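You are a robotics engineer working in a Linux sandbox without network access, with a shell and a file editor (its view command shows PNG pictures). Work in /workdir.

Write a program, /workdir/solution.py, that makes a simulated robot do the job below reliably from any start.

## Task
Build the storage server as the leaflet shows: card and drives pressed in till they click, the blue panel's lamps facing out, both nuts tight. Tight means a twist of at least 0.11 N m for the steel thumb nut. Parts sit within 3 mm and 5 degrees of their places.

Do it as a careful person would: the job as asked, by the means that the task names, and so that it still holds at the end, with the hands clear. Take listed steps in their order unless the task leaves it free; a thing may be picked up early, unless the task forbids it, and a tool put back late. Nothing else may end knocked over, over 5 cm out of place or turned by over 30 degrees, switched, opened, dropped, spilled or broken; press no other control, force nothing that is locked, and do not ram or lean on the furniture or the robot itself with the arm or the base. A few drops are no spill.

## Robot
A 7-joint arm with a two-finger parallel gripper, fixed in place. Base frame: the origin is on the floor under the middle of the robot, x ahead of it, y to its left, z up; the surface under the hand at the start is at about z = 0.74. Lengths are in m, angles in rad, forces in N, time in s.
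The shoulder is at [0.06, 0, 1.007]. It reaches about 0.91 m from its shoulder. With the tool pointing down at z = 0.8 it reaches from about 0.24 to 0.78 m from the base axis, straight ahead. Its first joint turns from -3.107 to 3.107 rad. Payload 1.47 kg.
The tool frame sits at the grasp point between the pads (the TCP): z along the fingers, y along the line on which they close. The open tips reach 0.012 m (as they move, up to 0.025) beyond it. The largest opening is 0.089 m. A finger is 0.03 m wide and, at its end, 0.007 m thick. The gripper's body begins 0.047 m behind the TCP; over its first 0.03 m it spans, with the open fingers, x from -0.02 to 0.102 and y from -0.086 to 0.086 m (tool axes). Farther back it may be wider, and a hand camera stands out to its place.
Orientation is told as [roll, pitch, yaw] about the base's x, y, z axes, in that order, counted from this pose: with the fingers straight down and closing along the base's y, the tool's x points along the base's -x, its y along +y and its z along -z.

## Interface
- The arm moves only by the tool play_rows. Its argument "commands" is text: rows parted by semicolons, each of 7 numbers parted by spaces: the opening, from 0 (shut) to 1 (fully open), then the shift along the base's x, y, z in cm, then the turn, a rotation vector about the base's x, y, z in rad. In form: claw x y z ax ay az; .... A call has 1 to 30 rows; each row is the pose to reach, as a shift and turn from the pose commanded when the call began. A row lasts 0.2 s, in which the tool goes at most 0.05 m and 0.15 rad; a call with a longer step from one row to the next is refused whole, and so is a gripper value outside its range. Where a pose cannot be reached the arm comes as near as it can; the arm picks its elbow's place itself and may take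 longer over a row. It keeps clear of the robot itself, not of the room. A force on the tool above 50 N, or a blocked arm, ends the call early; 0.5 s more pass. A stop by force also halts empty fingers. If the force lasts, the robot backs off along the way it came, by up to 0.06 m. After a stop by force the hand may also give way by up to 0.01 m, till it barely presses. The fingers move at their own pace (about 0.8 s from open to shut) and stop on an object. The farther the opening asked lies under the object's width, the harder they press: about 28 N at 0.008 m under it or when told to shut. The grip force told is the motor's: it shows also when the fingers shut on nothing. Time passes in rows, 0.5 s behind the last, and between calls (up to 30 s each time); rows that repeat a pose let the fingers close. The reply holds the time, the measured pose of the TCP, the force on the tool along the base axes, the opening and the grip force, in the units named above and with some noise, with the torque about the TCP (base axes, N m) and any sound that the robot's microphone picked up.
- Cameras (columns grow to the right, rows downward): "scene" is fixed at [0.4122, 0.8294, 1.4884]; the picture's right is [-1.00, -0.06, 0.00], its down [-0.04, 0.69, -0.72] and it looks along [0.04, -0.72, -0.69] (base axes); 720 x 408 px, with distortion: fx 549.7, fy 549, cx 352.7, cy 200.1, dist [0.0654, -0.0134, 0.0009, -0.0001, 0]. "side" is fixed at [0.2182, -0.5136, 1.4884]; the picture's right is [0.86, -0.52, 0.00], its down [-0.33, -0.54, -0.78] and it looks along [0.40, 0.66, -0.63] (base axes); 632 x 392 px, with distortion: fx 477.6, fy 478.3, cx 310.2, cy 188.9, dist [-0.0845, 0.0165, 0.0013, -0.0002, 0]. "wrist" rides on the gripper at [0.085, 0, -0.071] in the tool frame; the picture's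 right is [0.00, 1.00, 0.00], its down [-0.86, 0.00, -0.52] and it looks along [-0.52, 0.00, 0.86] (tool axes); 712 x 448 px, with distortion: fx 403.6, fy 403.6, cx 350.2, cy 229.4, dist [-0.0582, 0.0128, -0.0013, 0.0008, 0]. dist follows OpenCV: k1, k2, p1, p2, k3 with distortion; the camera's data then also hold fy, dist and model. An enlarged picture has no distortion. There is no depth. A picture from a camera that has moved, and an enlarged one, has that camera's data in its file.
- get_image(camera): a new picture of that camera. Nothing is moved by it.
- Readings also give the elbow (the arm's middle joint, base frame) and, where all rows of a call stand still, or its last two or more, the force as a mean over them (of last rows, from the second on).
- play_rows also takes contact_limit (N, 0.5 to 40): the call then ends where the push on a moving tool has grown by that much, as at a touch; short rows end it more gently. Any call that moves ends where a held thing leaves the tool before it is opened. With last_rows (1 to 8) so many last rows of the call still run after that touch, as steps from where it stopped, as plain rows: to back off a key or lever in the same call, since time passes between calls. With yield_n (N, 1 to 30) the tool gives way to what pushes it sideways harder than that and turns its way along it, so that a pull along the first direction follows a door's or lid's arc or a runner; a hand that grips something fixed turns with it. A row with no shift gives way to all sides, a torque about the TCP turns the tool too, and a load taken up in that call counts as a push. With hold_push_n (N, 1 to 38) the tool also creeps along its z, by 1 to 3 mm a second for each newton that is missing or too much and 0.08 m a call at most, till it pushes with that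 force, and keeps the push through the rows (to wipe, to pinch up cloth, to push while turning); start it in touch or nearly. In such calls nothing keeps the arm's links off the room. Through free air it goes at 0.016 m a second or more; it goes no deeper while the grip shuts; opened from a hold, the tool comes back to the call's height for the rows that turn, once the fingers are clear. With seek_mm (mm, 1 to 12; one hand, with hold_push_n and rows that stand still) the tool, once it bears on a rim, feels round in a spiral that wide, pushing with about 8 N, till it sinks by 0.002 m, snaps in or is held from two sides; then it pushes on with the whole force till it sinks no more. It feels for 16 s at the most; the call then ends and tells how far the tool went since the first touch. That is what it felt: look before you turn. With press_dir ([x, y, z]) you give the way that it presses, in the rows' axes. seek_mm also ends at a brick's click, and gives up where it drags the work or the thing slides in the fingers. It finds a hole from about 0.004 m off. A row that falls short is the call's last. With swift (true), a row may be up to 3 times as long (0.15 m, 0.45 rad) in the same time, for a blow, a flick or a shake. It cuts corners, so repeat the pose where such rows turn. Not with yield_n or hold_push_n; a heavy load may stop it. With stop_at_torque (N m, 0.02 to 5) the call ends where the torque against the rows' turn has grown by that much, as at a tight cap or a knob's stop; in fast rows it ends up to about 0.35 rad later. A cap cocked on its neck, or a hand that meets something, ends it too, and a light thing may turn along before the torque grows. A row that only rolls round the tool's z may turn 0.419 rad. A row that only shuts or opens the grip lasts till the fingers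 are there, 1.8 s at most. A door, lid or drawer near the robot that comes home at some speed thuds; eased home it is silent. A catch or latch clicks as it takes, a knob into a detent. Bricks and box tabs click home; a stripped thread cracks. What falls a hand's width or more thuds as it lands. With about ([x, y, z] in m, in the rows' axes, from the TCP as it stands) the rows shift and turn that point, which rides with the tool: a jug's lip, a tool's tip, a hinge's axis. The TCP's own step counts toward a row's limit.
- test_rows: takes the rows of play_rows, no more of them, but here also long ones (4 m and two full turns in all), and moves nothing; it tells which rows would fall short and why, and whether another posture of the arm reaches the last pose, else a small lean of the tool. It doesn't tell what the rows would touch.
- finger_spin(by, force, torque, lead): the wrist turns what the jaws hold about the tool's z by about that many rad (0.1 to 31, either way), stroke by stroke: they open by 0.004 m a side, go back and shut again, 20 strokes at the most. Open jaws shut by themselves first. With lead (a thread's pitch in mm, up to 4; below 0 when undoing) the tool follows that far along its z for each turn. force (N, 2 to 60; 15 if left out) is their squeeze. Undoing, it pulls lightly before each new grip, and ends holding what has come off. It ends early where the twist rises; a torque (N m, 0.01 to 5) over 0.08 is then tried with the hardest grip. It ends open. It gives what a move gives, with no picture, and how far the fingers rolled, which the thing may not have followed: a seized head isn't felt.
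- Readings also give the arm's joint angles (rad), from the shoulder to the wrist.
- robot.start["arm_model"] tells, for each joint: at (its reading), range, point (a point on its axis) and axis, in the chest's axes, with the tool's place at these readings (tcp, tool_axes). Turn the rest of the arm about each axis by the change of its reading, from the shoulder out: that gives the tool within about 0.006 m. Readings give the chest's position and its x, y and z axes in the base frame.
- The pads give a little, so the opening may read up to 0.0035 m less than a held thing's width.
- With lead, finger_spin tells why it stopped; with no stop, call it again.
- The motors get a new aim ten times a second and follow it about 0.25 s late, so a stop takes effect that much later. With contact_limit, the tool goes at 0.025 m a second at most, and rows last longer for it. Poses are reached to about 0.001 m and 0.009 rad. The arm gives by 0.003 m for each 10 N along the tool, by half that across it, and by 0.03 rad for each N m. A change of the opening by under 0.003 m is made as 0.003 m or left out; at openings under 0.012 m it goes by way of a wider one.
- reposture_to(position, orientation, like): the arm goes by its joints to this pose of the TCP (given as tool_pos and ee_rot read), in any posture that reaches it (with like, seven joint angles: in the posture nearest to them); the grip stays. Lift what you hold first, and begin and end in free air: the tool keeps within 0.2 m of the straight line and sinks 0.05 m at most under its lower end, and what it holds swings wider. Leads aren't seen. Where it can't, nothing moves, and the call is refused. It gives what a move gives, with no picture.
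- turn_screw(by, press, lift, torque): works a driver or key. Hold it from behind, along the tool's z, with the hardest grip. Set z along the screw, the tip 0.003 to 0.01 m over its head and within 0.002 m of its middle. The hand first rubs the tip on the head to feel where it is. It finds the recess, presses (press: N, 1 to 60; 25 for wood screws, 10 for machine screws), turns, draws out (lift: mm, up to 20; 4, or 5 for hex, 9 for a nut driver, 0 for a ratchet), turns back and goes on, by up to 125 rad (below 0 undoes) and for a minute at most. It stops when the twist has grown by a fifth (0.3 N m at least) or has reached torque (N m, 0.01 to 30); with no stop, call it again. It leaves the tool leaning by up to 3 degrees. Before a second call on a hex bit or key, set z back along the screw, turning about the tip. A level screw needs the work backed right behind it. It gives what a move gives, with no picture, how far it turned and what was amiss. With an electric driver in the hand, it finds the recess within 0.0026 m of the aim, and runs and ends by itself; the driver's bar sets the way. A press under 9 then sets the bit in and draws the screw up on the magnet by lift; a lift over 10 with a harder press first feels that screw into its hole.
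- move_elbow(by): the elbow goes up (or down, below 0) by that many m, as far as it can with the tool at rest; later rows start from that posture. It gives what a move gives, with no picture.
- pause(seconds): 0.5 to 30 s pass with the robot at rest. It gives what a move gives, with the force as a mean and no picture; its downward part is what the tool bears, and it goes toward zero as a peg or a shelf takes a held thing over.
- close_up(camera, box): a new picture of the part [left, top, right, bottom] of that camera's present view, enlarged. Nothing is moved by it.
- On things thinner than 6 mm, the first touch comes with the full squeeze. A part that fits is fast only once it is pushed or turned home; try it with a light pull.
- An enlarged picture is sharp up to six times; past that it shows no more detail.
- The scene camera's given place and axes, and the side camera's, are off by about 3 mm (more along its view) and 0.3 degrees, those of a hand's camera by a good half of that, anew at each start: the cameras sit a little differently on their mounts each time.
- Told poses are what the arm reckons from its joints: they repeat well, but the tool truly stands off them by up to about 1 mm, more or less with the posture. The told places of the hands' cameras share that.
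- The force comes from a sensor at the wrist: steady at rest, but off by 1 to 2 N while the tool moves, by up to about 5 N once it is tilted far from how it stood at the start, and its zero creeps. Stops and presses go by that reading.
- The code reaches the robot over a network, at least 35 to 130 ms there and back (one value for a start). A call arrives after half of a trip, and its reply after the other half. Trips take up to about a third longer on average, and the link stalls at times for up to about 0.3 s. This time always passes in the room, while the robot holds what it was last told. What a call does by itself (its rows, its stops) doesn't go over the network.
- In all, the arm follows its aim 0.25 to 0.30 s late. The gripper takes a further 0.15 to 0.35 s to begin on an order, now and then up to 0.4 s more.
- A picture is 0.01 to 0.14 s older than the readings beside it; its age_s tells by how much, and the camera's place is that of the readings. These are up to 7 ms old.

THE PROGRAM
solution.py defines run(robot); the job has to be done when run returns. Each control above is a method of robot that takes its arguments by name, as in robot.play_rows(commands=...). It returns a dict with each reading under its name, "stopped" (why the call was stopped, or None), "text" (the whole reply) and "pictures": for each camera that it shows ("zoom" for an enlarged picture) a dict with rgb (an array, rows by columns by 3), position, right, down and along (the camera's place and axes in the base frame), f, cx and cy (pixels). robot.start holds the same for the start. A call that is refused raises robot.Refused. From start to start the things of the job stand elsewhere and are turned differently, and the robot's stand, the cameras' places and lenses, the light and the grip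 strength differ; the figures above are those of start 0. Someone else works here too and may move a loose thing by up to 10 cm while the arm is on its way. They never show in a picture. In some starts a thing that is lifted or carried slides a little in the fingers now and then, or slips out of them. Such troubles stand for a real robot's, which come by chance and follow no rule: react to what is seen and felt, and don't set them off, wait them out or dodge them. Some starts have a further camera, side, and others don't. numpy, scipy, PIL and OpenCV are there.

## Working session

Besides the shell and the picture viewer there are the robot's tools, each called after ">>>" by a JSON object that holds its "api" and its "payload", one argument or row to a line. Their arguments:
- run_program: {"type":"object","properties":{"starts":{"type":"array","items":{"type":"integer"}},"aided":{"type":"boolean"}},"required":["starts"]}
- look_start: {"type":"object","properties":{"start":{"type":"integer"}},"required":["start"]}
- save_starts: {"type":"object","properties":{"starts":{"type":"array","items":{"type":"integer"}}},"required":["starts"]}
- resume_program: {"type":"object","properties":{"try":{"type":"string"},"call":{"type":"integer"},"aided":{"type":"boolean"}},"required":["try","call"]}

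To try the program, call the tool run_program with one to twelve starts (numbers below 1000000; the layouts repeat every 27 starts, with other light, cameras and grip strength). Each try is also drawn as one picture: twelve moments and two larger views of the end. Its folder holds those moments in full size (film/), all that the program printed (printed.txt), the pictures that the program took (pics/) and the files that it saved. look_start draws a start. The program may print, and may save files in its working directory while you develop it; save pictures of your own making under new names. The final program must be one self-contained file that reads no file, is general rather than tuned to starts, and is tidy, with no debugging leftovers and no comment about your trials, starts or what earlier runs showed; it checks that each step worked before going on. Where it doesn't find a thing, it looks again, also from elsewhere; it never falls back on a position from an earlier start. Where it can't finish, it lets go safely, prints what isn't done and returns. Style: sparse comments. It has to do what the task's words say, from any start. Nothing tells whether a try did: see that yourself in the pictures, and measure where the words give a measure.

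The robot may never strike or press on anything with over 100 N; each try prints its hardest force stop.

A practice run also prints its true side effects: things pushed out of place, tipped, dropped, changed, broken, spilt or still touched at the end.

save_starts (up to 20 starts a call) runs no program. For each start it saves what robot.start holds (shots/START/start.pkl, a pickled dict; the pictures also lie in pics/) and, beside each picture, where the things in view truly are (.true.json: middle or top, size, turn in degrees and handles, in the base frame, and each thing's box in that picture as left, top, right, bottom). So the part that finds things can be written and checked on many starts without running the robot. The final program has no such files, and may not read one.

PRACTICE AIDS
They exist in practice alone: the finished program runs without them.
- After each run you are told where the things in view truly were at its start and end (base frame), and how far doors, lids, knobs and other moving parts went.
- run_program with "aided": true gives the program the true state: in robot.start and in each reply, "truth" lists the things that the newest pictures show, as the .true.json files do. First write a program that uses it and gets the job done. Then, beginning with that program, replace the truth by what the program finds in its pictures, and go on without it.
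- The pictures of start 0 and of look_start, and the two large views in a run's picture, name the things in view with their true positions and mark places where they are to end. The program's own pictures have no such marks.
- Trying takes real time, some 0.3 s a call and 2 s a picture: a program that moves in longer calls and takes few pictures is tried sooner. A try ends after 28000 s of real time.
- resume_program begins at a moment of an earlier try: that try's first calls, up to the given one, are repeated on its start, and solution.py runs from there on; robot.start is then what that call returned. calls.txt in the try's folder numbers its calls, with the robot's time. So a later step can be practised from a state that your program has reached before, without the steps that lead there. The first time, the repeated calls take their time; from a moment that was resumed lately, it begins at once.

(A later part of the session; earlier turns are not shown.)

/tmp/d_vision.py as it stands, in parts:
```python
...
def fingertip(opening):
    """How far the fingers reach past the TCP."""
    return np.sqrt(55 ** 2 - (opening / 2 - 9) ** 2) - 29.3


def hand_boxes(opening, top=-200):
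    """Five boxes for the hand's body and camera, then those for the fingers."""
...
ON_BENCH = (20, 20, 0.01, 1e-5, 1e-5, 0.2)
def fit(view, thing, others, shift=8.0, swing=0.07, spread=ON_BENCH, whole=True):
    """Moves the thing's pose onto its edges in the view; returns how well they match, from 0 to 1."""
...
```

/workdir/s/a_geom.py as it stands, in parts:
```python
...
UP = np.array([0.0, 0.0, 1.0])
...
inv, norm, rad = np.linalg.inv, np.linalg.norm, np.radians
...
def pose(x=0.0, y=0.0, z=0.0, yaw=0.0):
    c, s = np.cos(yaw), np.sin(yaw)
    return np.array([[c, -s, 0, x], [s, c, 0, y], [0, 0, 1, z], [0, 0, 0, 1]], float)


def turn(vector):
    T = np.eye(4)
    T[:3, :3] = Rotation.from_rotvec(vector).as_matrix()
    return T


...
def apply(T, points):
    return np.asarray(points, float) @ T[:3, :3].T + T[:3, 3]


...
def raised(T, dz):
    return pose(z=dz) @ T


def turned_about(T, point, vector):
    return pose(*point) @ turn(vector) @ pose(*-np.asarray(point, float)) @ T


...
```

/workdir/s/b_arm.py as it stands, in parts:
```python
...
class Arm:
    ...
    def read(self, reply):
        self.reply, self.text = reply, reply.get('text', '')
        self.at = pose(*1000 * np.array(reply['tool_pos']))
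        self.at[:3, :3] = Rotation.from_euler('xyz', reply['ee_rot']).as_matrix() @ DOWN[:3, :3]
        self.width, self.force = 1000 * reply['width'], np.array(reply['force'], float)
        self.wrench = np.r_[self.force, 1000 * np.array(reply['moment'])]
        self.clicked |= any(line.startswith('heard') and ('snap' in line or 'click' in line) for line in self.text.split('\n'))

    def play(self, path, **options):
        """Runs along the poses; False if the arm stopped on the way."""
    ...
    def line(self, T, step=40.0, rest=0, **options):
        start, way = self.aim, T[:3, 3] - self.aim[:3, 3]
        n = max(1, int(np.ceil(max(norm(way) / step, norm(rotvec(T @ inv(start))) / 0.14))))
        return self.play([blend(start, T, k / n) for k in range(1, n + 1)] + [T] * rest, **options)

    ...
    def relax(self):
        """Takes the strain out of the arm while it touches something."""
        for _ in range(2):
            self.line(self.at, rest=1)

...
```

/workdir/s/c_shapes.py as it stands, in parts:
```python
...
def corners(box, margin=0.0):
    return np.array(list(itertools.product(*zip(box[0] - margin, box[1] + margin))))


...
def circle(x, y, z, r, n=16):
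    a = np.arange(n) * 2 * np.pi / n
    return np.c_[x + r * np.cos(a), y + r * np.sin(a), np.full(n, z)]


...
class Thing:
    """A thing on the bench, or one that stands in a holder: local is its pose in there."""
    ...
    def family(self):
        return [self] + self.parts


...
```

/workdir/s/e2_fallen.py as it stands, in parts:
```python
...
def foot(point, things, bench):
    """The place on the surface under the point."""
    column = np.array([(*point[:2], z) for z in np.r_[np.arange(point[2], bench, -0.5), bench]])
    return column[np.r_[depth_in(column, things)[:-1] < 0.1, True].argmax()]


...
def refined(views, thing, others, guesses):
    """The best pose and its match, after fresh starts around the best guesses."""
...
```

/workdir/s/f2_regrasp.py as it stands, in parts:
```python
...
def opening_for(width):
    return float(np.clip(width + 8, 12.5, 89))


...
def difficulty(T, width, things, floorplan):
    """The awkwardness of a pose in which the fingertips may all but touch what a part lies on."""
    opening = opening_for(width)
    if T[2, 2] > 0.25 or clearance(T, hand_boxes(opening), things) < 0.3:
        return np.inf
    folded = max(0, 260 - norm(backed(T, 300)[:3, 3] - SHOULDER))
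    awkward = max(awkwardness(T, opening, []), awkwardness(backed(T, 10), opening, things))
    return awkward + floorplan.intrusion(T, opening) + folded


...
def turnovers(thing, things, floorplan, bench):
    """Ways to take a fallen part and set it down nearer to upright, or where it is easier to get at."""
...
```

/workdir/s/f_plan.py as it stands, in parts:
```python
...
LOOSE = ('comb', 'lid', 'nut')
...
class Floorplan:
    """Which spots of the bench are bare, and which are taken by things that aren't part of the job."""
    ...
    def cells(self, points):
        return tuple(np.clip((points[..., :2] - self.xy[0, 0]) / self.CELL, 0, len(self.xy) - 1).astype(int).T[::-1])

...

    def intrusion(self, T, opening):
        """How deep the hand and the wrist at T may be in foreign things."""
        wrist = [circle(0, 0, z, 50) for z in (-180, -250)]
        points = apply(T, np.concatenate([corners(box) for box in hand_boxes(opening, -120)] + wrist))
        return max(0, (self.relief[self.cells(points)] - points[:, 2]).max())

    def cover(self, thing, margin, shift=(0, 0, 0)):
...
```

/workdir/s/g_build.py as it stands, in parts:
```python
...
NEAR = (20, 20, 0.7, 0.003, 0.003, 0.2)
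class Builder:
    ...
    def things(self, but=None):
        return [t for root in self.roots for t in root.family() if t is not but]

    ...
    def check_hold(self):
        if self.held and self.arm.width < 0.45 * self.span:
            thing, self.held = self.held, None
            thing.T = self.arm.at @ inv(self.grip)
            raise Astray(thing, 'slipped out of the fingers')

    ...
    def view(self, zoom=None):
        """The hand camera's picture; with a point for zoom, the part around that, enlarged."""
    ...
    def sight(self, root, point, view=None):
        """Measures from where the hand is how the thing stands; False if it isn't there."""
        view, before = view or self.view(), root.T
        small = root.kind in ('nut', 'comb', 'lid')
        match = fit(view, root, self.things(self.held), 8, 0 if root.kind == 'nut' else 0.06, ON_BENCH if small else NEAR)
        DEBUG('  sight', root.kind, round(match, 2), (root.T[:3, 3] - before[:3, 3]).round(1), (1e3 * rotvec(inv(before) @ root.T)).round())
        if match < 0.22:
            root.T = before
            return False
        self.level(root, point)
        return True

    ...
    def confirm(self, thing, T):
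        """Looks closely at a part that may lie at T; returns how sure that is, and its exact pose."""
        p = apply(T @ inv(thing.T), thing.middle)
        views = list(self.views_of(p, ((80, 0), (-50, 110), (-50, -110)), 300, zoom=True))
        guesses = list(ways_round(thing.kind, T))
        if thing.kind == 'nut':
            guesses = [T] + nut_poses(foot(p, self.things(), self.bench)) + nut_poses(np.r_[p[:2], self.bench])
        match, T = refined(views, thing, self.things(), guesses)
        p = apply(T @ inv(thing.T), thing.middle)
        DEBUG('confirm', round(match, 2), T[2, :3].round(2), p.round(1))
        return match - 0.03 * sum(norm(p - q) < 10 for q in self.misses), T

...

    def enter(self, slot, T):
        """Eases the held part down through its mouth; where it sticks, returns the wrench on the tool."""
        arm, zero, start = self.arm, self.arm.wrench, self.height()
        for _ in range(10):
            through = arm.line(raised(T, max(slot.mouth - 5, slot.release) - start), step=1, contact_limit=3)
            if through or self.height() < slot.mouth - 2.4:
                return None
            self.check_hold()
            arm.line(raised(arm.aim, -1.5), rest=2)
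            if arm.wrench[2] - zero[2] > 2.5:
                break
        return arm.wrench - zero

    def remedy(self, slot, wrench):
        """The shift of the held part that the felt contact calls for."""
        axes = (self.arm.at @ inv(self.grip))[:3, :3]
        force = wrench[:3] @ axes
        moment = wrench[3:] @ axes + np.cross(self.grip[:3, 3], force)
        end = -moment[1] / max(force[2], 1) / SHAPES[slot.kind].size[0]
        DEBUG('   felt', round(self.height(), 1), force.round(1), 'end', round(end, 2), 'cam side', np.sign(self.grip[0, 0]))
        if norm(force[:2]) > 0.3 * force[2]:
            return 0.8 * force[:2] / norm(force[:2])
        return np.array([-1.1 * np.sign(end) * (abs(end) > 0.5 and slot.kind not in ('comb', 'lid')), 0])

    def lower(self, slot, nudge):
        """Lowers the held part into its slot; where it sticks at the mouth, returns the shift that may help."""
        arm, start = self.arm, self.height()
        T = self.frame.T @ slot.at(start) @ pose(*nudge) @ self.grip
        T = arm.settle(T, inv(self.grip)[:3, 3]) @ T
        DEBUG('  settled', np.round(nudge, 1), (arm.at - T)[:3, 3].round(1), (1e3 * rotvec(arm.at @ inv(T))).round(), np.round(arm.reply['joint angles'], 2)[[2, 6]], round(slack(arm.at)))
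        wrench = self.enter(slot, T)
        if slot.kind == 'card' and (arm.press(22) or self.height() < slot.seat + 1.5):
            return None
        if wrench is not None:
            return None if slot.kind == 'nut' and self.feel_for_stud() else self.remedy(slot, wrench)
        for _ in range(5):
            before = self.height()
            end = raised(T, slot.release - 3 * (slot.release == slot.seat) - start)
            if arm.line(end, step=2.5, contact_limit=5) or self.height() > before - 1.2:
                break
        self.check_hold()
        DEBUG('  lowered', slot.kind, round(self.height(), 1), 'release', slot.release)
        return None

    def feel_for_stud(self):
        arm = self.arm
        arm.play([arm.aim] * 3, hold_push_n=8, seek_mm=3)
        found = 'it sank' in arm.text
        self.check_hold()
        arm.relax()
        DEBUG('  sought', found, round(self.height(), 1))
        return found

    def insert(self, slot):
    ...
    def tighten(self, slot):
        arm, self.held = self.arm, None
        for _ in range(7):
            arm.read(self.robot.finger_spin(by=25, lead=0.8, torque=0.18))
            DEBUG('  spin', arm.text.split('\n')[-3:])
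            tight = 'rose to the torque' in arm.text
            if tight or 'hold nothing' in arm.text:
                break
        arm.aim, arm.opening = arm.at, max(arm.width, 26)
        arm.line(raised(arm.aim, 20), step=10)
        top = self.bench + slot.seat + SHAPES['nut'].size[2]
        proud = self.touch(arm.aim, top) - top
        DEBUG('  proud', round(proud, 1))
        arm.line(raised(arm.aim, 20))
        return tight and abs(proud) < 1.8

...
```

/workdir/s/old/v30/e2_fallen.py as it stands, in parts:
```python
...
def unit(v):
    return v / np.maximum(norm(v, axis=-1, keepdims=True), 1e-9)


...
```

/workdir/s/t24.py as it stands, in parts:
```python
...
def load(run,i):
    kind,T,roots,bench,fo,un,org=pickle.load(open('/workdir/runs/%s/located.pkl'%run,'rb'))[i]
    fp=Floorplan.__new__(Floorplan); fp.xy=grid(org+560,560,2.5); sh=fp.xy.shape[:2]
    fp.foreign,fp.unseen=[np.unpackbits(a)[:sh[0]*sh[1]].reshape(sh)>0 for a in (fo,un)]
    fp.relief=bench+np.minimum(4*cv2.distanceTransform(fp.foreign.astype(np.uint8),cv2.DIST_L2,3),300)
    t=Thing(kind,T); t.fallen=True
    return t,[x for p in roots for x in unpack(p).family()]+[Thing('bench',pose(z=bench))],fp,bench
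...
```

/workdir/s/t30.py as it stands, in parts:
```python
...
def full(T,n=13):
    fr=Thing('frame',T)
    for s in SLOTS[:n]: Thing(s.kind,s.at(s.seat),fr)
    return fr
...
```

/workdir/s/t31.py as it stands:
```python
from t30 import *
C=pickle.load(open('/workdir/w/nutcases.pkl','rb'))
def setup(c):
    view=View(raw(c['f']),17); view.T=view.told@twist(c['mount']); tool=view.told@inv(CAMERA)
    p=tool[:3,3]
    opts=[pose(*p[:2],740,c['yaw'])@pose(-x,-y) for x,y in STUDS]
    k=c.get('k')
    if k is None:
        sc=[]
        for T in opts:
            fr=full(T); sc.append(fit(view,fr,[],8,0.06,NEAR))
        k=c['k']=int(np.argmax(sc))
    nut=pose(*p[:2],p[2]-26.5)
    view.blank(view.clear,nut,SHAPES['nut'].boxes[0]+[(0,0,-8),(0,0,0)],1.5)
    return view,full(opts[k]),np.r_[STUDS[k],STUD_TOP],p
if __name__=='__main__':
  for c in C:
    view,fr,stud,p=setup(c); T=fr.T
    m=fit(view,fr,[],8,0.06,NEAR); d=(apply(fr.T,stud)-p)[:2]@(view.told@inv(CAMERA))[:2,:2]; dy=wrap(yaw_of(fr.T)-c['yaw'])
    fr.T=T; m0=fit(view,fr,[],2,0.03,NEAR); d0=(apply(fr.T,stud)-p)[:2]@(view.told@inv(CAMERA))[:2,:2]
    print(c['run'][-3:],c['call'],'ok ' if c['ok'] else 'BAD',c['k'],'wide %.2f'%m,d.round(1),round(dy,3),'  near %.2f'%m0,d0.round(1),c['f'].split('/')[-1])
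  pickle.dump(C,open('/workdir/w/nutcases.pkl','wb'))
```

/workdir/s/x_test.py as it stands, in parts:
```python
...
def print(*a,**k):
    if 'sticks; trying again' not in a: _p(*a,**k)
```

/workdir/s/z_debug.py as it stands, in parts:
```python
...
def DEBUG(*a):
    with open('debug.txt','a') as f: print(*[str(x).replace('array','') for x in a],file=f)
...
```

```bash
cd /workdir; cp s/old/final1.py solution.py; cat w/t35.txt; head -c 1500 runs/059_start279/printed.txt
```

```text
[(4, '/006_wrist.png'), (6, '/008_wrist.png'), (8, '/011_wrist.png'), (10, '/013_wrist.png'), (12, '/016_wrist.png')]
drive rack 0.47037703695010985 [-29.13465129  -5.54817114]
panel rack 0.2673470997056236 [-32.72292651   9.59659052]
roomiest [384.25 481.45]
(999, 1001, 1003) 0.32 [-0.55  0.82  0.16] [ 533.9 -113.5  748.2]
   cost 38 w 18 take [ 0.48 -0.72 -0.49] intr 0 put [-0.17 -0.3  -0.94] intr 0 goal up 1.0 [384.2 481.4 742.9] nut in tool [-8.  -0.  -3.7]
   cost 38 w 18 take [ 0.48 -0.72 -0.49] intr 0 put [-0.34 -0.   -0.94] intr 0 goal up 1.0 [384.2 481.4 742.9] nut in tool [-8.  -0.  -3.7]
   cost 38 w 18 take [ 0.48 -0.72 -0.49] intr 0 put [ 0.17 -0.3  -0.94] intr 0 goal up 1.0 [384.2 481.4 742.9] nut in tool [-8.  -0.  -3.7]
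(834, 836, 838) 0.36 [0.01 1.   0.04] [ 522.7 -103.8  749.6]
   cost 42 w 18 take [-0.01 -0.47 -0.88] intr 0 put [ 0.75  0.43 -0.5 ] intr 0 goal up 1.0 [384.2 481.4 741.3] nut in tool [-4.   0.  -0.3]
   cost 42 w 18 take [-0.01 -0.47 -0.88] intr 0 put [ 0.    0.87 -0.5 ] intr 0 goal up 1.0 [384.2 481.4 741.3] nut in tool [-4.   0.  -0.3]
   cost 42 w 18 take [-0.01 -0.47 -0.88] intr 0 put [-0.43  0.75 -0.5 ] intr 0 goal up 1.0 [384.2 481.4 741.3] nut in tool [-4.   0.  -0.3]
(887, 889, 891) 0.33 [0.02 1.   0.09] [ 525.  -120.4  750.6]
   cost 37 w 18 take [-0.01 -0.42 -0.91] intr 0 put [ 0.43  0.75 -0.5 ] intr 0 goal up 1.0 [384.2 481.4 742.3] nut in tool [-4.   0.  -2.3]
   cost 37 w 18 take [-0.01 -0.42 -0.91] intr 0 put [ 0.    0.87 -0.5 ] intr 0 goal up 1.0 [384.2 481.4 742.3] nut in tool [-4.   0.  -2.3]
   cost 37 w 18 take [-0.01 -0.42 -0.91] intr 0 put [-0.75  0.43 -0.5 ] intr 0 goal up 1.0 [384.2 481.4 742.3] nut in tool [-4.   0.  -2.3]
(967, 969, 971) 0.31 [-0.61 -0.75  0.26] [ 523.9 -102.1  748.9]
   cost 32 w 18 take [ 0.16  0.2  -0.97] intr 0 put [ 0.43  0.75 -0.5 ] intr 0 goal up 1.0 [384.2 481.4 740. ] nut in tool [-8.  -0.  -3.1]
   cost 32 w 18 take [ 0.16  0.2  -0.97] intr 0 put [-0.43  0.75 -0.5 ] intr 0 goal up 1.0 [384.2 481.4 740. ] nut in tool [-8.  -0.  -3.1]
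   cost 32 w 18 take [ 0.16  0.2  -0.97] intr 0 put [ 0.    0.87 -0.5 ] intr 0 goal up 1.0 [384.2 481.4 740. ] nut in tool [-8.  -0.  -3.1]
(1064, 1066, 1068) 0.4 [-0.52  0.84  0.16] [ 532.1 -115.9  745.9]
   cost 39 w 18 take [ 0.46 -0.74 -0.49] intr 0 put [-0.34  0.   -0.94] intr 0 goal up 1.0 [384.2 481.4 743. ] nut in tool [-12.   -0.   -2.3]
   cost 39 w 18 take [ 0.46 -0.74 -0.49] intr 0 put [-0.3  -0.17 -0.94] intr 0 goal up 1.0 [384.2 481.4 743. ] nut in tool [-12.   -0.   -2.3]
   cost 39 w 18 take [ 0.46 -0.74 -0.49] intr 0 put [-0.3   0.17 -0.94] intr 0 goal up 1.0 [384.2 481.4 743. ] nut in tool [-12.   -0.   -2.3]
(594, 596, 598) 0.37 [-0.51 -0.84 -0.18] [383.9 483.  747.3]
   cost 51 w 18 take [ 0.45  0.74 -0.5 ] intr 0 put [ 0.32 -0.56 -0.77] intr 0 goal up 1.0 [384.2 481.4 746.7] nut in tool [-8.   0.  -0.5]
   cost 51 w 18 take [ 0.45  0.74 -0.5 ] intr 0 put [-0.56  0.32 -0.77] intr 0 goal up 1.0 [384.2 481.4 746.7] nut in tool [-8.   0.  -0.5]
   cost 52 w 18 take [ 0.45  0.74 -0.5 ] intr 0 put [-0.32  0.56 -0.77] intr 0 goal up 1.0 [384.2 481.4 746.7] nut in tool [-8.   0.  -0.5]
(657, 659, 661) 0.36 [-0.01 -1.    0.03] [384.2 484.5 745.2]
   cost 47 w 18 take [ 0.01  0.85 -0.52] intr 0 put [ 0.25 -0.43 -0.87] intr 0 goal up 1.0 [384.2 481.4 748.5] nut in tool [-12.   0.  -4.]
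   cost 47 w 18 take [ 0.01  0.85 -0.52] intr 0 put [-0.5  -0.   -0.87] intr 0 goal up 1.0 [384.2 481.4 748.5] nut in tool [-12.   0.  -4.]
   cost 47 w 18 take [ 0.01  0.85 -0.52] intr 0 put [-0.43  0.25 -0.87] intr 0 goal up 1.0 [384.2 481.4 748.5] nut in tool [-12.   0.  -4.]
(689, 691, 693) 0.32 [-0.6  -0.79 -0.15] [387.  481.  743.7]
   cost 59 w 18 take [ 0.52  0.68 -0.52] intr 0 put [-0.56  0.32 -0.77] intr 0 goal up 1.0 [384.2 481.4 749. ] nut in tool [-12.   -0.   -0.1]
   cost 59 w 18 take [ 0.52  0.68 -0.52] intr 0 put [ 0.32 -0.56 -0.77] intr 0 goal up 1.0 [384.2 481.4 749. ] nut in tool [-12.   -0.   -0.1]
   cost 59 w 18 take [ 0.52  0.68 -0.52] intr 0 put [-0.32  0.56 -0.77] intr 0 goal up 1.0 [384.2 481.4 749. ] nut in tool [-12.   -0.   -0.1]
(720, 722, 724) 0.31 [-0.88  0.48  0.03] [371.8 491.1 747.3]
   cost 46 w 18 take [ 0.65 -0.36 -0.67] intr 0 put [-0.56  0.32 -0.77] intr 0 goal up 1.0 [384.2 481.4 748.2] nut in tool [-8.   0.  -2.3]
   cost 46 w 18 take [ 0.65 -0.36 -0.67] intr 0 put [ 0.32 -0.56 -0.77] intr 0 goal up 1.0 [384.2 481.4 748.2] nut in tool [-8.   0.  -2.3]
   cost 47 w 18 take [ 0.65 -0.36 -0.67] intr 0 put [-0.32  0.56 -0.77] intr 0 goal up 1.0 [384.2 481.4 748.2] nut in tool [-8.   0.  -2.3]
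start 1128.1 [716.  -18.5 916.8] [ 0.007 -0.002 -1.   ] F [ 0.2  1.1 -0.3] M [-180.   40.   30.] w 18.1 []
     [('server frame', None, {'centre': [0.648, 0.053, 0.807], 'yaw': -98.0, 'tilt': 0, 'foot_top_z': [0.74, 0.875]}), ('steel thumb nut', None, {'centre': [0.717, -0.018, 0.897], 'yaw': 42.0, 'tilt': 1, 'foot_top_z': [0.89, 0.904]}), ('steel thumb nut', None, {'centre': [0.579, 0.124, 0.874], 'yaw': -171.0, 'tilt': 0, 'foot_top_z': [0.867, 0.881]})]
enter 1132.7 [717.7 -18.8 903.5] [ 0.004 -0.    -1.   ] F [-0.2  0.3  0.5] M [-80. -20.  20.] w 18.1 ["stopped in row 20: the force on the tool changed by as much as was asked; the commanded pose now lies on the row's line, as far along as the tool got"]
lower 1134.3 [715.9 -17.3 896.9] [-0.002  0.002 -1.   ] F [0.8 1.2 0.3] M [-130.   40.   30.] w 18.1 ["stopped in row 3: the force on the tool changed by as much as was asked; the commanded pose now lies on the row's line, as far along as the tool got"]
     [('server frame', None, {'centre': [0.648, 0.053, 0.807], 'yaw': -98.0, 'tilt': 0, 'foot_top_z': [0.74, 0.875]}), ('steel thumb nut', None, {'centre': [0.717, -0.017, 0.879], 'yaw': 42.0, 'tilt': 0, 'foot_top_z': [0.872, 0.886]}), ('steel thumb nut', None, {'centre': [0.579, 0.124, 0.874], 'yaw': -171.0, 'tilt': 0, 'foot_top_z': [0.867, 0.881]})]
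spin 1197.5 [716.5 -17.4 893.5] [ 0.002  0.003 -1.   ] F [ 0.6  0.6 -0.5] M [-110.  100.   30.] w 27.5 ['mean force: [0.65, 0.59, -0.62]', 'fingers rolled: 18.675', 'strokes: 7'
```

```bash
cd /workdir/runs; python3 - <<'E'
import glob,re,collections
H=collections.defaultdict(list); S=[]
for f in sorted(glob.glob('0[45]*/debug.txt')):
    L=open(f).read().split('\n')
    for i,l in enumerate(L):
        m=re.match(r'\s+lowered (.*) ([\d.]+) release ([\d.]+)',l)
        if m:
            H[m[1]].append(float(m[2]))
        m2=re.match(r'\s+sought (\w+) ([\d.]+)',l)
        if m2 or (m and m[1]=='nut'):
            nxt=next((x for x in L[i+1:i+4] if 'spin' in x),'')
            S.append((float((m2 or m)[2]),'seek '+m2[1] if m2 else 'plain',f[:12],'LOST' if 'nothing' in nxt else ''))
for k,v in H.items(): v=sorted(v); print(k,len(v),v[:2],v[len(v)//2],v[-6:])
S.sort(); print([s for s in S if s[0]>132 or s[3]]); print([s[0] for s in S if s[1]=='seek True'])
E
cat /workdir/s/e2_fallen.py
```

```text
fan 57 [11.5, 11.6] 12.0 [16.4, 16.9, 17.2, 17.6, 18.3, 18.6]
screen 55 [28.2, 28.3] 29.0 [29.6, 29.6, 29.7, 29.8, 29.9, 34.0]
drive 210 [16.5, 16.5] 17.2 [34.8, 34.9, 39.2, 39.8, 49.5, 50.2]
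comb 47 [112.2, 112.4] 113.0 [113.3, 113.3, 113.4, 113.5, 113.6, 113.6]
front panel 50 [11.8, 11.8] 12.0 [12.3, 12.3, 12.5, 14.7, 17.4, 30.5]
vented panel 50 [29.1, 29.3] 29.8 [30.4, 30.4, 30.8, 30.9, 31.0, 31.1]
side panel 105 [38.9, 39.1] 39.8 [40.6, 40.9, 41.1, 41.7, 41.8, 42.4]
lid 48 [123.5, 123.6] 124.1 [124.3, 124.3, 124.3, 124.5, 125.4, 130.4]
nut 93 [125.8, 129.8] 131.8 [132.1, 132.1, 132.2, 132.2, 132.3, 134.1]
[(110.2, 'seek True', '040_start25/', 'LOST'), (125.8, 'plain', '040_start25/', 'LOST'), (131.9, 'plain', '040_start10/', 'LOST'), (132.0, 'plain', '040_start10/', 'LOST'), (132.1, 'plain', '041_start11/', ''), (132.1, 'plain', '041_start11/', ''), (132.1, 'plain', '044_start217', ''), (132.1, 'plain', '044_start217', ''), (132.1, 'plain', '044_start223', ''), (132.1, 'plain', '045_start229', ''), (132.1, 'plain', '045_start236', ''), (132.2, 'plain', '044_start221', ''), (132.2, 'plain', '055_start7/d', ''), (132.3, 'plain', '045_start238', ''), (133.4, 'seek True', '054_start239', ''), (133.9, 'seek False', '040_start25/', ''), (134.1, 'plain', '040_start2/d', ''), (149.9, 'seek False', '040_start25/', '')]
[110.2, 129.7, 130.3, 131.0, 131.3, 131.5, 133.4]

# ---------------------------------------------------------------- finding a part that has fallen

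def straight_edges(view):
    """The picture's straight edges as pairs of rays."""
    r, g, b = view.tone.transpose(2, 0, 1)
    pictures = [np.clip(c, 0, 255).astype(np.uint8) for c in (1.4 * g - 50, r - b + 128)]
    found = [cv2.createLineSegmentDetector(scale=1).detect(picture)[0] for picture in pictures]
    ends = np.concatenate([np.zeros((0, 1, 4))] + [f for f in found if f is not None]).reshape(-1, 2, 2)
    ends = ends[(norm(ends[:, 0] - ends[:, 1], axis=1) > 14) & view.shows(ends).all(1)]
    return np.dstack([(ends - view.centre) / view.f, np.ones((len(ends), 2))]) @ view.T[:3, :3].T


def depth_in(points, things):
    """How near the points are to the things; below 0 inside them."""
    gap = np.full(len(points), 99.0)
    for t in things:
        local = apply(inv(t.T), points)
        near = (np.abs(local) < t.shape.size + 5).all(1)
        d = np.maximum(t.shape.boxes[:, None, 0] - local[near], local[near] - t.shape.boxes[:, None, 1])
        gap[near] = np.minimum(gap[near], d.max(2).min(0))
    return gap


def stray_lines(views, things, centre, half, bench):
    """Straight edges in space that several views agree on and that no known thing accounts for."""
    edges, share, lines = [straight_edges(view) for view in views], np.linspace(0.08, 0.92, 7)[:, None], []
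    for a, b in itertools.permutations(range(len(views)), 2):
        rays, other, base = edges[a], edges[b], views[b].T[:3, 3] - views[a].T[:3, 3]
        planes = unit(np.cross(other[:, 0], other[:, 1]))
        depths = (planes @ base)[:, None] / np.einsum('iek,jk->ije', rays, planes + 1e-9)
        ends = views[a].T[:3, 3] + rays[:, None] * depths[..., None]
        good = ((np.abs(ends[..., 2] - bench - 88) < 91) & (norm(ends[..., :2] - centre[:2], axis=3) < half)).all(2)
        i, j = np.nonzero(good & (np.abs(unit(np.cross(rays[:, 0], rays[:, 1])) @ planes.T) < 0.99))
        points = ends[i, j, None, 0] * (1 - share) + ends[i, j, None, 1] * share
        if not len(points):
            continue
        support = np.array([view.grain_along(points, 0.2).mean(1) for view in views])
        merit = np.sort(np.delete(support, [a, b], 0), 0)[-2:].mean(0) * 0.7 + support.mean(0) * 0.3
        good = (support[b] > 0.45) & (merit > 0.55)
        lines += [(m, (a, k), e) for m, k, e in zip(merit[good], i[good], ends[i, j][good])]
    best = {source: (merit, ends) for merit, source, ends in sorted(lines, key=lambda line: line[0])}
    kept, taken = [], np.full((1, 3), 1e6)
    for merit, (p, q) in sorted(best.values(), key=lambda line: -line[0] ** 3 * norm(line[1][0] - line[1][1])):
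        points = np.linspace(p, q, int(norm(p - q) / 3) + 2)
        fresh = norm(points[:, None] - taken, axis=2).min(1) > 2.5
        if norm(p - q) < 180 and fresh.mean() > 0.4 and (depth_in(points, things) > 2).mean() > 0.5:
            kept.append((p, q))
            taken = np.r_[taken, points[fresh]]
    return np.reshape(kept[:90], (-1, 2, 3))


def box_guesses(lines, size, count):
    """Poses for the middle of a box of that size which lay its edges along the lines, the likeliest first."""
    long, middle, thin = np.argsort(-size)
    points = np.concatenate([np.linspace(p, q, int(norm(p - q) / 6) + 2) for p, q in lines])
    along = np.concatenate([[unit(p - q)] * (int(norm(p - q) / 6) + 2) for p, q in lines])
    guesses = []
    for p, q in lines[:40]:
        u, towards = unit(q - p), lines.mean(1) - p
        across = towards - np.outer(towards @ u, u)
        level = unit(np.cross(u, UP))
        flat = np.abs((unit(lines[:, 1] - lines[:, 0]) * unit(np.cross(u, across))).sum(1)) < 0.12
        near = np.abs(norm(across, axis=1) - 12 - size[long] / 2) < size[long] / 2
        ways = np.r_[unit(across[flat & near]), [level, -level, np.cross(u, level)]]
        for w, (a, b) in itertools.product(ways, ((long, middle), (middle, long) if size[middle] > 30 else (long, thin))):
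            if norm(q - p) < size[a] + 8 and norm(w) > 0.5:
                axes = np.zeros((3, 3))
                axes[:, a], axes[:, b] = u, w
                axes[:, 3 - a - b] = np.cross(axes[:, (4 - a - b) % 3], axes[:, (5 - a - b) % 3])
                for start, side in itertools.product((p + u * (size[a] / 2 - 1), q - u * (size[a] / 2 - 1)), (-1, 1)):
                    guesses.append(np.c_[axes, start + w * size[b] / 2 + side * axes[:, 3 - a - b] * size[3 - a - b] / 2])
    guesses, merits = np.array(guesses, np.float32).reshape(-1, 3, 4), []
    for some in np.array_split(guesses, 1 + len(guesses) // 500):
        out = np.abs((points - some[:, None, :, 3]) @ some[:, :, :3]) - size / 2
        parallel = np.abs(along @ some[:, :, :3]) > 0.97
        off = np.where(parallel, np.maximum(out, 0), out)
        merits += list(((np.exp(-(off ** 2).sum(2) / 20) + 0.15 * (np.abs(out.max(2)) < 2.5)) * parallel.any(2)).sum(1))
    chosen = []
    for k in np.argsort(merits)[::-1][:600]:
        T = np.r_[guesses[k], [[0, 0, 0, 1]]].astype(float)
        if len(chosen) < count and all(norm((T - Q)[:3, 3]) > 4 or np.abs(np.diag(T.T @ Q)[:3]).min() < 0.997 for Q in chosen):
            chosen.append(T)
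    return chosen


def fit_freely(views, thing, others, spans):
    """Moves the thing any way onto its edges in all the views; returns the evidence for it, and how well they match."""
    for span in spans:
        rows = [np.zeros((0, 8))]
        for view in views:
            points, normal = edge_points(view, [thing], others)
            if len(points):
                offset, weight = nearest_edges(view, view.project(points), normal, span)
                rows.append(np.c_[slopes(view.T, view.f, thing.T, points, normal)[:, :6], offset, weight])
        rows = np.concatenate(rows)
        if np.count_nonzero(rows[:, 7]) < 12 * len(views):
            return -np.inf, 0.0
        step = robust_step(rows[:, :6], rows[:, 6], rows[:, 7], (3, 3, 3, 0.05, 0.05, 0.05))
        thing.T = thing.T @ twist(step)
    match = rows[:, 7] * np.exp(-0.5 * ((rows[:, 6] - rows[:, :6] @ step) / 0.7) ** 2)
    return (match - 0.28).sum(), match.sum() / max(len(match), 45 * len(views))


def foot(point, things, bench):
    """The place on the surface under the point."""
    column = np.array([(*point[:2], z) for z in np.r_[np.arange(point[2], bench, -0.5), bench]])
    return column[np.r_[depth_in(column, things)[:-1] < 0.1, True].argmax()]


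def nut_spots(views, things, centre, half, bench):
    """Places where the views agree on a pale grey spot of a nut's size, the likeliest first."""
    xy, around, peaks = grid(centre, half, 1.5), grid((0, 0), 15, 1.5), []
    r, sector = norm(around, axis=2), (np.arctan2(around[..., 1], around[..., 0]) * 4 / np.pi).round() % 8
    for level in bench + np.array([15, 24, POST_TOP + 16]):
        scores = []
        for view in views:
            colour, seen = from_above(view, xy, level)
            pale = np.exp(3 * (colour[..., 2] - 2 * np.abs(colour[..., :2]).max(2)))
            rim = np.sort([local_mean(pale, (r > 11) & (r < 15) & (sector == k)) for k in range(8)], 0)[-2]
            score = np.log(local_mean(pale, r < 7.5) + 0.03) - np.log(rim + 0.03)
            scores.append(np.where(seen, np.tanh(np.maximum(score, 0)), 0.15))
        score = np.mean(scores, 0).astype(np.float32)
        peaks += [(score[i], *xy[i], level) for i in summits(score, 0.17)]
    known = [t.middle for t in things if t.kind == 'nut']
    spots = []
    for _, x, y, level in sorted(peaks, reverse=True):
        p = foot(np.array([x, y, level - 4]), things, bench)
        if level - p[2] < 26 and depth_in(p[None] + 8 * UP, things) > 4 and all(norm(p - q) > 13 for q in spots + known):
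            spots.append(p)
    return spots


def nut_poses(p):
    """A nut that stands at p, is upside down there, or lies on its side."""
    lying = [pose(*p + 9 * UP, yaw) @ turn([0, np.pi / 2, 0]) @ pose(z=-8) for yaw in rad(np.arange(0, 360, 36))]
    return [pose(*p), pose(*p + 14 * UP) @ DOWN] + lying


def knurl(view, T, others):
    """The evidence of stripes along the flank of a nut at T."""
    ridges = np.stack([circle(0, 0, z, 8.9, 40) for z in (6, 9, 12)], 1)
    facing = (unit(apply(inv(T), view.T[:3, 3]) - ridges[:, 1])[:, :2] * ridges[:, 1, :2]).sum(1) > 4
    for t in others:
        facing &= ~t.shape.hides(apply(inv(t.T) @ T, ridges[:, 1]), apply(inv(t.T), view.T[:3, 3]))
    return (view.grain_along(apply(T, ridges), 0) - 0.2)[facing].sum()


def bulk(kind):
    """The one box that is most like the part."""
    boxes = SHAPES[kind].boxes
    return np.array([boxes.min((0, 1)), boxes.max((0, 1))]) if kind == 'comb' else boxes[0]


def ways_round(kind, T):
    """The poses in which the part takes up about the same room as at T."""
    box = bulk(kind)
    for Q in map(turn, Rotation.create_group('O').as_rotvec()):
        spare = (np.abs(Q[:3, :3]) @ (box[1] - box[0]) - box[1] + box[0]).round(1) / 2
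        if np.abs(spare).max() < 4:
            for shift in set(itertools.product(*zip(spare, -spare))):
                yield T @ pose(*box.mean(0) + shift) @ Q @ pose(*-box.mean(0))


def ranked(views, thing, others, guesses, spans):
    """The guesses, fitted to the views, with their matches; the best first, and of equals the one turned least."""
    trial, found = Thing(thing.kind, thing.T), []
    trial.fallen = True
    for trial.T in guesses:
        near = [t for t in others if norm(t.T[:2, 3] - trial.T[:2, 3]) < 250]
        evidence, match = fit_freely(views, trial, near, spans)
        angle = norm(rotvec(inv(thing.T) @ trial.T))
        extra = sum(knurl(view, trial.T, near) for view in views) if thing.kind == 'nut' else -10 * np.tanh(angle) - 2 * angle
        found.append((evidence + extra, match, trial.T))
    return [entry[1:] for entry in sorted(found, key=lambda entry: -entry[0])]


def refined(views, thing, others, guesses):
    """The best pose and its match, after fresh starts around the best guesses."""
    size, chance = np.ptp(bulk(thing.kind), axis=0), np.random.default_rng(0)
    centre, swing = pose(*bulk(thing.kind).mean(0)), 6 / norm(size * (1 - np.eye(3)), axis=1)
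    found = ranked(views, thing, others, guesses, (8, 5, 3, 2))
    for count in (4, 2, 1):
        best = [T for _, T in found[:count]]
        shaken = [T @ centre @ twist(chance.normal(0, np.r_[2, 2, 2, swing])) @ inv(centre) for T in best * (16 // count)]
        found = ranked(views, thing, others, best + shaken, (6, 4, 3, 2))
    return found[0]


def fallen_poses(views, thing, others, centre, bench, floorplan):
    """How the thing may lie near the centre, with the matches, the likeliest first."""
    if thing.kind == 'nut':
        spots = [p for p in nut_spots(views, others, centre, 280, bench) if floorplan.was_free(p)][:10]
        found = [ranked(views, thing, others, nut_poses(p), (3, 2, 2))[0] for p in spots]
        return sorted(found, key=lambda entry: norm(entry[1][:2, 3] - centre[:2]) / 3000 - entry[0])
    box, lines = bulk(thing.kind), stray_lines(views, others, centre, 260, bench)
    lines = lines[floorplan.was_free(lines.mean(1))]
    guesses = [T @ pose(*-box.mean(0)) for T in box_guesses(lines, box[1] - box[0], 16)] if len(lines) else []
    guesses = [T for T in guesses if clearance(T, box[None], others + [Thing('bench', pose(z=bench))]) > -6]
    best = ranked(views, thing, others, guesses + [thing.T], (6, 4, 3, 2))[:4]
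    return ranked(views, thing, others, [Q for _, T in best for Q in ways_round(thing.kind, T)], (5, 3, 2))
```

```bash
cd /workdir/s; mkdir -p old/v57; cp ?_*.py ??_*.py old/v57/; cat ed.py; python3 - <<'E'
def sub(f,a,b):
    s=open(f).read(); assert s.count(a)==1,(f,a,s.count(a)); open(f,'w').write(s.replace(a,b))
G='g_build.py'
sub(G,'''        view, before = view or self.view(), root.T
        small = root.kind in ('nut', 'comb', 'lid')
        match = fit(view, root, self.things(self.held), 8, 0 if root.kind == 'nut' else 0.06, ON_BENCH if small else NEAR)
''','''        view, before, fits = view or self.view(), root.T, []
        spread = ON_BENCH if root.kind in LOOSE else NEAR
        # a wide search is coarse, and may settle on the wrong edges
        for shift, swing in ((2.5, 0.02), (5, 0.04), (8, 0.06)):
            root.T = before
            fits.append((fit(view, root, self.things(self.held), shift, swing * (root.kind != 'nut'), spread), root.T))
        match, root.T = max(fits, key=lambda entry: entry[0])
''')
sub(G,'''        for _ in range(10):
            through = arm.line(raised(T, max(slot.mouth - 5, slot.release) - start), step=1, contact_limit=3)
            if through or self.height() < slot.mouth - 2.4:
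                return None
            self.check_hold()
            arm.line(raised(arm.aim, -1.5), rest=2)
            if arm.wrench[2] - zero[2] > 2.5:
                break
        return arm.wrench - zero
''','''        goal = raised(T, max(slot.mouth - 5, slot.release) - start)
        for _ in range(10):
            through = arm.line(goal, step=1, contact_limit=3)
            if self.has_entered(slot) or through and self.height() < slot.release + 4:
                return None
            self.check_hold()
            arm.line(raised(arm.aim, -1.5), rest=2)
            # a stretched arm may stay some way behind its aim
            goal = arm.aim if through else goal
            if arm.wrench[2] - zero[2] > 2.5:
                break
        return None if slot.kind == 'nut' and self.has_entered(slot) else arm.wrench - zero
''')
sub(G,'''    def enter(self, slot, T):
''','''    def has_entered(self, slot):
        return self.height() < slot.mouth - 2.4

    def enter(self, slot, T):
''')
sub(G,'''            return 0.8 * force[:2] / norm(force[:2])''','''            return 0.8 * unit(force[:2])''')
sub(G,'''self.feel_for_stud() else''','''self.feel_for_stud(slot) else''')
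sub(G,'''    def feel_for_stud(self):
        arm = self.arm
        arm.play([arm.aim] * 3, hold_push_n=8, seek_mm=3)
        found = 'it sank' in arm.text
        self.check_hold()
        arm.relax()
        DEBUG('  sought', found, round(self.height(), 1))
        return found
''','''    def feel_for_stud(self, slot):
        arm, start = self.arm, self.arm.at
        arm.play([arm.aim] * 3, hold_push_n=8, seek_mm=3)
        self.check_hold()
        arm.relax()
        way = (arm.at - start)[:3, 3]
        DEBUG('  sought', way.round(1), round(self.height(), 1))
        return norm(way[:2]) < 4.5 and (way[2] < -1.8 or self.has_entered(slot))
''')
sub(G,'''            if tight or 'hold nothing' in arm.text:''','''            if tight or arm.width < 15 or 'hold nothing' in arm.text:''')
sub(G,'''        match, T = refined(views, thing, self.things(), guesses)
''','''        match, T = refined(views, thing, self.things(), guesses)
        if thing.kind == 'nut':
            T = at_rest(T, self.things(), self.bench)
''')
sub('e2_fallen.py','''def knurl(view''','''def at_rest(T, things, bench):
    """The pose of a nut, put square on what is under it if it is nearly so."""
    middle, axis = apply(T, (0, 0, 7)), T[:3, 2]
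    square, height = (unit(axis * (1, 1, 0)), 8.8) if abs(axis[2]) < 0.7 else (np.sign(axis[2]) * UP, 7)
    rise = foot(middle, things, bench)[2] + height - middle[2]
    return raised(turned_about(T, middle, np.cross(axis, square)), rise) if axis @ square > 0.94 and abs(rise) < 6 else T


def knurl(view''')
sub('f_plan.py','''    def intrusion(self, T, opening):
        """How deep the hand and the wrist at T may be in foreign things."""
        wrist = [circle(0, 0, z, 50) for z in (-180, -250)]
        points = apply(T, np.concatenate([corners(box) for box in hand_boxes(opening, -120)] + wrist))
        return max(0, (self.relief[self.cells(points)] - points[:, 2]).max())
''','''    def intrusion(self, T, opening, margin=0):
        """How deep the hand and the wrist at T, or the margin round them, may be in foreign things."""
        wrist = [circle(0, 0, z, 50) for z in (-180, -250)]
        points = apply(T, np.concatenate([corners(box) for box in hand_boxes(opening, -120)] + wrist))
        points = points[:, None] + np.r_[np.zeros((1, 3)), circle(0, 0, 0, margin, 8)]
        return max(0, (self.relief[self.cells(points.reshape(-1, 3))] - points[..., 2].ravel()).max())
''')
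sub('f2_regrasp.py','''    return awkward + floorplan.intrusion(T, opening) + folded''','''    return awkward + floorplan.intrusion(T, opening) + 0.3 * floorplan.intrusion(T, opening, 35) + folded''')
E
cat > t36.py <<'E'
from t31 import *
d,Ts=pickle.load(open('/workdir/w/fp291.pkl','rb')); fp=Floorplan.__new__(Floorplan); fp.__dict__.update(d)
fr=full(Ts[0]); things=fr.family()+[Thing('drive rack',Ts[1]),Thing('panel rack',Ts[2]),Thing('nut',Ts[3])]
fp.roomiest=lambda t:np.array([527.,-104])
nut=Thing('nut',pose()); nut.fallen=True; th=things+[Thing('bench',pose(z=740))]
for yaw,z in ((124,748.8),(90,748.8),(-130,748.8)):
    nut.T=pose(534,-114,z,rad(yaw))@turn([0,np.pi/2,0])@pose(z=-7)
    pls=sorted(turnovers(nut,th,fp,740),key=lambda p:p.cost); print(yaw)
    for pl in pls[:4]+[p for p in pls if p.grip is pls[0].grip][4:]:
        a,b=nut.T@pl.grip,pl.goal@pl.grip; o=opening_for(pl.width)
        print('   cost %.0f'%pl.cost,'take',a[:3,2].round(2),'intr',round(fp.intrusion(a,o)),round(fp.intrusion(a,o,35)),'put',b[:3,2].round(2),'intr',round(fp.intrusion(b,o)),round(fp.intrusion(b,o,35)),'fall %.1f'%(pl.goal[2,3]-740),'nut in tool',apply(inv(pl.grip),(0,0,9)).round(1)-(0,0,round(fingertip(18),1)),flush=True)
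E
time python3 t36.py; cat x_resume.py x_drop2.py
```

```text
def sub(f,a,b):
    s=open(f).read(); assert s.count(a)==1,(f,s.count(a),a); open(f,'w').write(s.replace(a,b))
def cut(f,a,b,new):
    s=open(f).read(); i=s.index(a); j=s.index(b,i) if b else len(s); open(f,'w').write(s[:i]+new+s[j:])
A,B,C,D,E,P,G=[n+'.py' for n in ('a_geom','b_arm','c_shapes','d_vision','e_search','f_plan','g_build')]
124
   cost 42 take [ 0.48 -0.72 -0.5 ] intr 0 0 put [-0.43  0.25 -0.87] intr 0 0 fall 6.0 nut in tool [-8.   0.  -3.4]
   cost 42 take [ 0.48 -0.72 -0.5 ] intr 0 0 put [-0.5   0.   -0.87] intr 0 0 fall 6.0 nut in tool [-8.   0.  -3.4]
   cost 42 take [ 0.48 -0.72 -0.5 ] intr 0 0 put [-0.43 -0.25 -0.87] intr 0 0 fall 6.0 nut in tool [-8.   0.  -3.4]
   cost 44 take [ 0.48 -0.72 -0.5 ] intr 0 0 put [ 0.25 -0.43 -0.87] intr 0 0 fall 6.0 nut in tool [-8.   0.  -3.4]
   cost 44 take [ 0.48 -0.72 -0.5 ] intr 0 0 put [ 0.43  0.25 -0.87] intr 0 0 fall 6.0 nut in tool [-8.   0.  -3.4]
   cost 44 take [ 0.48 -0.72 -0.5 ] intr 0 0 put [-0.25  0.43 -0.87] intr 0 6 fall 6.0 nut in tool [-8.   0.  -3.4]
   cost 46 take [ 0.48 -0.72 -0.5 ] intr 0 0 put [ 0.43 -0.25 -0.87] intr 0 0 fall 6.0 nut in tool [-8.   0.  -3.4]
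   cost 46 take [ 0.48 -0.72 -0.5 ] intr 0 0 put [ 0.5  -0.   -0.87] intr 0 0 fall 6.0 nut in tool [-8.   0.  -3.4]
   cost 49 take [ 0.48 -0.72 -0.5 ] intr 0 0 put [ 0.25  0.43 -0.87] intr 0 21 fall 6.0 nut in tool [-8.   0.  -3.4]
   cost 50 take [ 0.48 -0.72 -0.5 ] intr 0 0 put [ 0.    0.5  -0.87] intr 0 25 fall 6.0 nut in tool [-8.   0.  -3.4]
   cost 85 take [ 0.48 -0.72 -0.5 ] intr 0 0 put [-0.   -0.5  -0.87] intr 0 0 fall 6.0 nut in tool [-8.   0.  -3.4]
   cost inf take [ 0.48 -0.72 -0.5 ] intr 0 0 put [-0.25 -0.43 -0.87] intr 0 0 fall 6.0 nut in tool [-8.   0.  -3.4]
90
   cost 47 take [ 0.   -0.5  -0.87] intr 0 0 put [ 0.43 -0.75 -0.5 ] intr 0 0 fall 5.0 nut in tool [ 0.  -0.  -0.8]
   cost 47 take [ 0.   -0.5  -0.87] intr 0 0 put [ 0.75  0.43 -0.5 ] intr 0 0 fall 5.0 nut in tool [ 0.  -0.  -0.8]
   cost 56 take [ 0.43 -0.75 -0.5 ] intr 0 0 put [-0.5  -0.   -0.87] intr 0 0 fall 9.1 nut in tool [-8.9 -1.  -5.1]
   cost 56 take [ 0.43 -0.75 -0.5 ] intr 0 0 put [-0.43 -0.25 -0.87] intr 0 0 fall 9.1 nut in tool [-8.9 -1.  -5.1]
   cost 62 take [ 0.   -0.5  -0.87] intr 0 0 put [ 0.43  0.75 -0.5 ] intr 0 50 fall 5.0 nut in tool [ 0.  -0.  -0.8]
   cost 63 take [ 0.   -0.5  -0.87] intr 0 0 put [ 0.75 -0.43 -0.5 ] intr 0 0 fall 5.0 nut in tool [ 0.  -0.  -0.8]
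   cost 76 take [ 0.   -0.5  -0.87] intr 0 0 put [ 0.87 -0.   -0.5 ] intr 0 0 fall 5.0 nut in tool [ 0.  -0.  -0.8]
   cost 5764 take [ 0.   -0.5  -0.87] intr 0 0 put [-0.75  0.43 -0.5 ] intr 0 0 fall 5.0 nut in tool [ 0.  -0.  -0.8]
   cost 6228 take [ 0.   -0.5  -0.87] intr 0 0 put [-0.87  0.   -0.5 ] intr 0 0 fall 5.0 nut in tool [ 0.  -0.  -0.8]
   cost inf take [ 0.   -0.5  -0.87] intr 0 0 put [-0.75 -0.43 -0.5 ] intr 0 0 fall 5.0 nut in tool [ 0.  -0.  -0.8]
   cost inf take [ 0.   -0.5  -0.87] intr 0 0 put [-0.43 -0.75 -0.5 ] intr 0 0 fall 5.0 nut in tool [ 0.  -0.  -0.8]
   cost inf take [ 0.   -0.5  -0.87] intr 0 0 put [-0.   -0.87 -0.5 ] intr 0 0 fall 5.0 nut in tool [ 0.  -0.  -0.8]
-130
   cost 46 take [ 0.49  0.59 -0.64] intr 0 0 put [-0.64  0.   -0.77] intr 0 0 fall 9.0 nut in tool [-8.   0.  -3.4]
   cost 48 take [ 0.49  0.59 -0.64] intr 0 0 put [ 0.32 -0.56 -0.77] intr 0 0 fall 9.0 nut in tool [-8.   0.  -3.4]
   cost 48 take [ 0.49  0.59 -0.64] intr 0 0 put [ 0.56  0.32 -0.77] intr 0 0 fall 9.0 nut in tool [-8.   0.  -3.4]
   cost 49 take [ 0.32  0.38 -0.87] intr 0 13 put [ 0.43 -0.75 -0.5 ] intr 0 0 fall 5.0 nut in tool [ 0.  -0.  -0.8]
   cost 50 take [ 0.49  0.59 -0.64] intr 0 0 put [ 0.64 -0.   -0.77] intr 0 0 fall 9.0 nut in tool [-8.   0.  -3.4]
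   cost 55 take [ 0.49  0.59 -0.64] intr 0 0 put [-0.32  0.56 -0.77] intr 0 28 fall 9.0 nut in tool [-8.   0.  -3.4]
   cost 56 take [ 0.49  0.59 -0.64] intr 0 0 put [-0.56 -0.32 -0.77] intr 0 0 fall 9.0 nut in tool [-8.   0.  -3.4]
   cost 61 take [ 0.49  0.59 -0.64] intr 0 0 put [ 0.32  0.56 -0.77] intr 0 48 fall 9.0 nut in tool [-8.   0.  -3.4]
   cost 74 take [ 0.49  0.59 -0.64] intr 0 0 put [ 0.    0.64 -0.77] intr 13 48 fall 9.0 nut in tool [-8.   0.  -3.4]
   cost inf take [ 0.49  0.59 -0.64] intr 0 0 put [-0.32 -0.56 -0.77] intr 0 0 fall 9.0 nut in tool [-8.   0.  -3.4]
   cost inf take [ 0.49  0.59 -0.64] intr 0 0 put [-0.   -0.64 -0.77] intr 0 0 fall 9.0 nut in tool [-8.   0.  -3.4]
   cost inf take [ 0.49  0.59 -0.64] intr 0 0 put [-0.56  0.32 -0.77] intr 0 0 fall 9.0 nut in tool [-8.   0.  -3.4]


def restore(b):
    import pickle,glob
    run=open('/workdir/s/resume.txt').read().strip()
    S=min((pickle.load(open(f,'rb')) for f in glob.glob('/workdir/runs/%s/state*.pkl'%run)),key=lambda s:abs(s['clock']-b.arm.reply['clock']))
    def unpack(p,holder=None):
        t=Thing(p[0],p[1],holder)
        for q in p[2]: unpack(q,t)
        if p[3] is not None: b.origins[t]=p[3]
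        return t
    b.roots=[unpack(p) for p in S['roots']]; b.frame=next(t for t in b.roots if t.kind=='frame')
    b.bench,b.mount,b.heading,b.arm.aim,b.arm.opening=(S[k] for k in ('bench','mount','heading','aim','opening'))
    b.floorplan=Floorplan.__new__(Floorplan)
    for k,v in S['plan'].items(): setattr(b.floorplan,k,grid(v+560,560,2.5) if k=='xy' else v if k=='relief' else np.unpackbits(v[0])[:np.prod(v[1])].reshape(v[1])>0)
    print('resumed',S['clock'],b.arm.reply['clock'])
def build(b):
    restore(b); b.fit_all()
Builder.build=build
_init=Builder.__init__
def init(b,robot):
    robot.start.setdefault('pictures',{}).setdefault('scene',dict(position=[.4,.8,1.5],along=[0,-.7,-.7])); robot.start['pictures'].setdefault('wrist',robot.get_image(camera='wrist')['pictures']['wrist']); _init(b,robot)
Builder.__init__=init

def packv(v): return dict(rgb=cv2.imencode('.png',v.rgb)[1],f=v.f,centre=v.centre,T=v.T,told=v.told,clear=np.packbits(v.clear))
def build(b):
    b.straighten(always=True); b.survey(); b.calibrate()
    rng=np.random.default_rng(int(abs(b.frame.T[0,3]*1000))); out=[]
    pack=lambda t:(t.kind,t.local,[pack(p) for p in t.parts],None)
    for i in (13,14,7):
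        slot=SLOTS[i]
        try:
            part=b.next_part(slot); b.fetch(part,slot)
            drop_on_way(b,b.frame.T@slot.at(max(slot.mouth+15,155))@b.grip,rng)
        except Dropped as d:
            p=d.thing.T[:3,3]; b.robot.pause(seconds=3); tr=[]
            name='nut' if i>7 else 'comb'
            r=min(radius(p),650); az=bearing(p); views=[]
            for dr,dt in ((0,0),(70,110),(70,-110),(-110,-90),(-110,90)): views.append(b.overhead(r+dr,az+dt/r,400))
            tr=[t for c in ('scene','wrist') for t in b.robot.get_image(camera=c).get('truth') if name in t['name']]
            old=[t.T[:2,3] for t in b.roots if t.kind==slot.kind]+[c['at'][:2] for c in out if c['kind']==slot.kind]
            tr=[t for t in tr if all(norm(1000*np.array(t['centre'][:2])-o)>8 for o in old)]
            if not tr: print(name,'lost'); continue
            t=min(tr,key=lambda t:norm(1000*np.array(t['centre'])-p)); q=1000*np.array(t['centre']); print(name,'from',round(p[2]-740),'moved',round(norm(q[:2]-p[:2])),'z',q[2]-740,'tilt',t['tilt'])
            r=min(radius(q),680); az=bearing(q); close=[]; zoom=[]
            for dr,dt in ((-130,0),(40,120),(40,-120)):
                v=b.overhead(r+dr,az+dt/r,300); close.append(v); u,w=v.project(q+rng.normal(size=3)*1.5)
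                try:
                    z=b.robot.close_up(camera='wrist',box=[int(u-89),int(w-56),int(u+89),int(w+56)])['pictures']['zoom']
                    zv=View(z,89); zv.T=v.T@inv(v.told)@zv.told; zoom.append(zv); DEBUG({k:x for k,x in z.items() if k!='rgb'},z['rgb'].shape,v.told,(u,w))
                except b.robot.Refused as e: print(e)
            out.append(dict(kind=slot.kind,T=d.thing.T,at=q,tilt=t['tilt'],roots=[pack(t) for t in b.roots],bench=b.bench,mount=b.mount,views=[packv(v) for v in views],close=[packv(v) for v in close],zoom=[packv(v) for v in zoom],foreign=np.packbits(b.floorplan.foreign),origin=b.floorplan.xy[0,0]))
            pickle.dump(out,open('drops.pkl','wb'))
        except Trouble as t: print(t)
Builder.build=build
real	3m4.497s
user	3m1.925s
sys	0m2.680s
```

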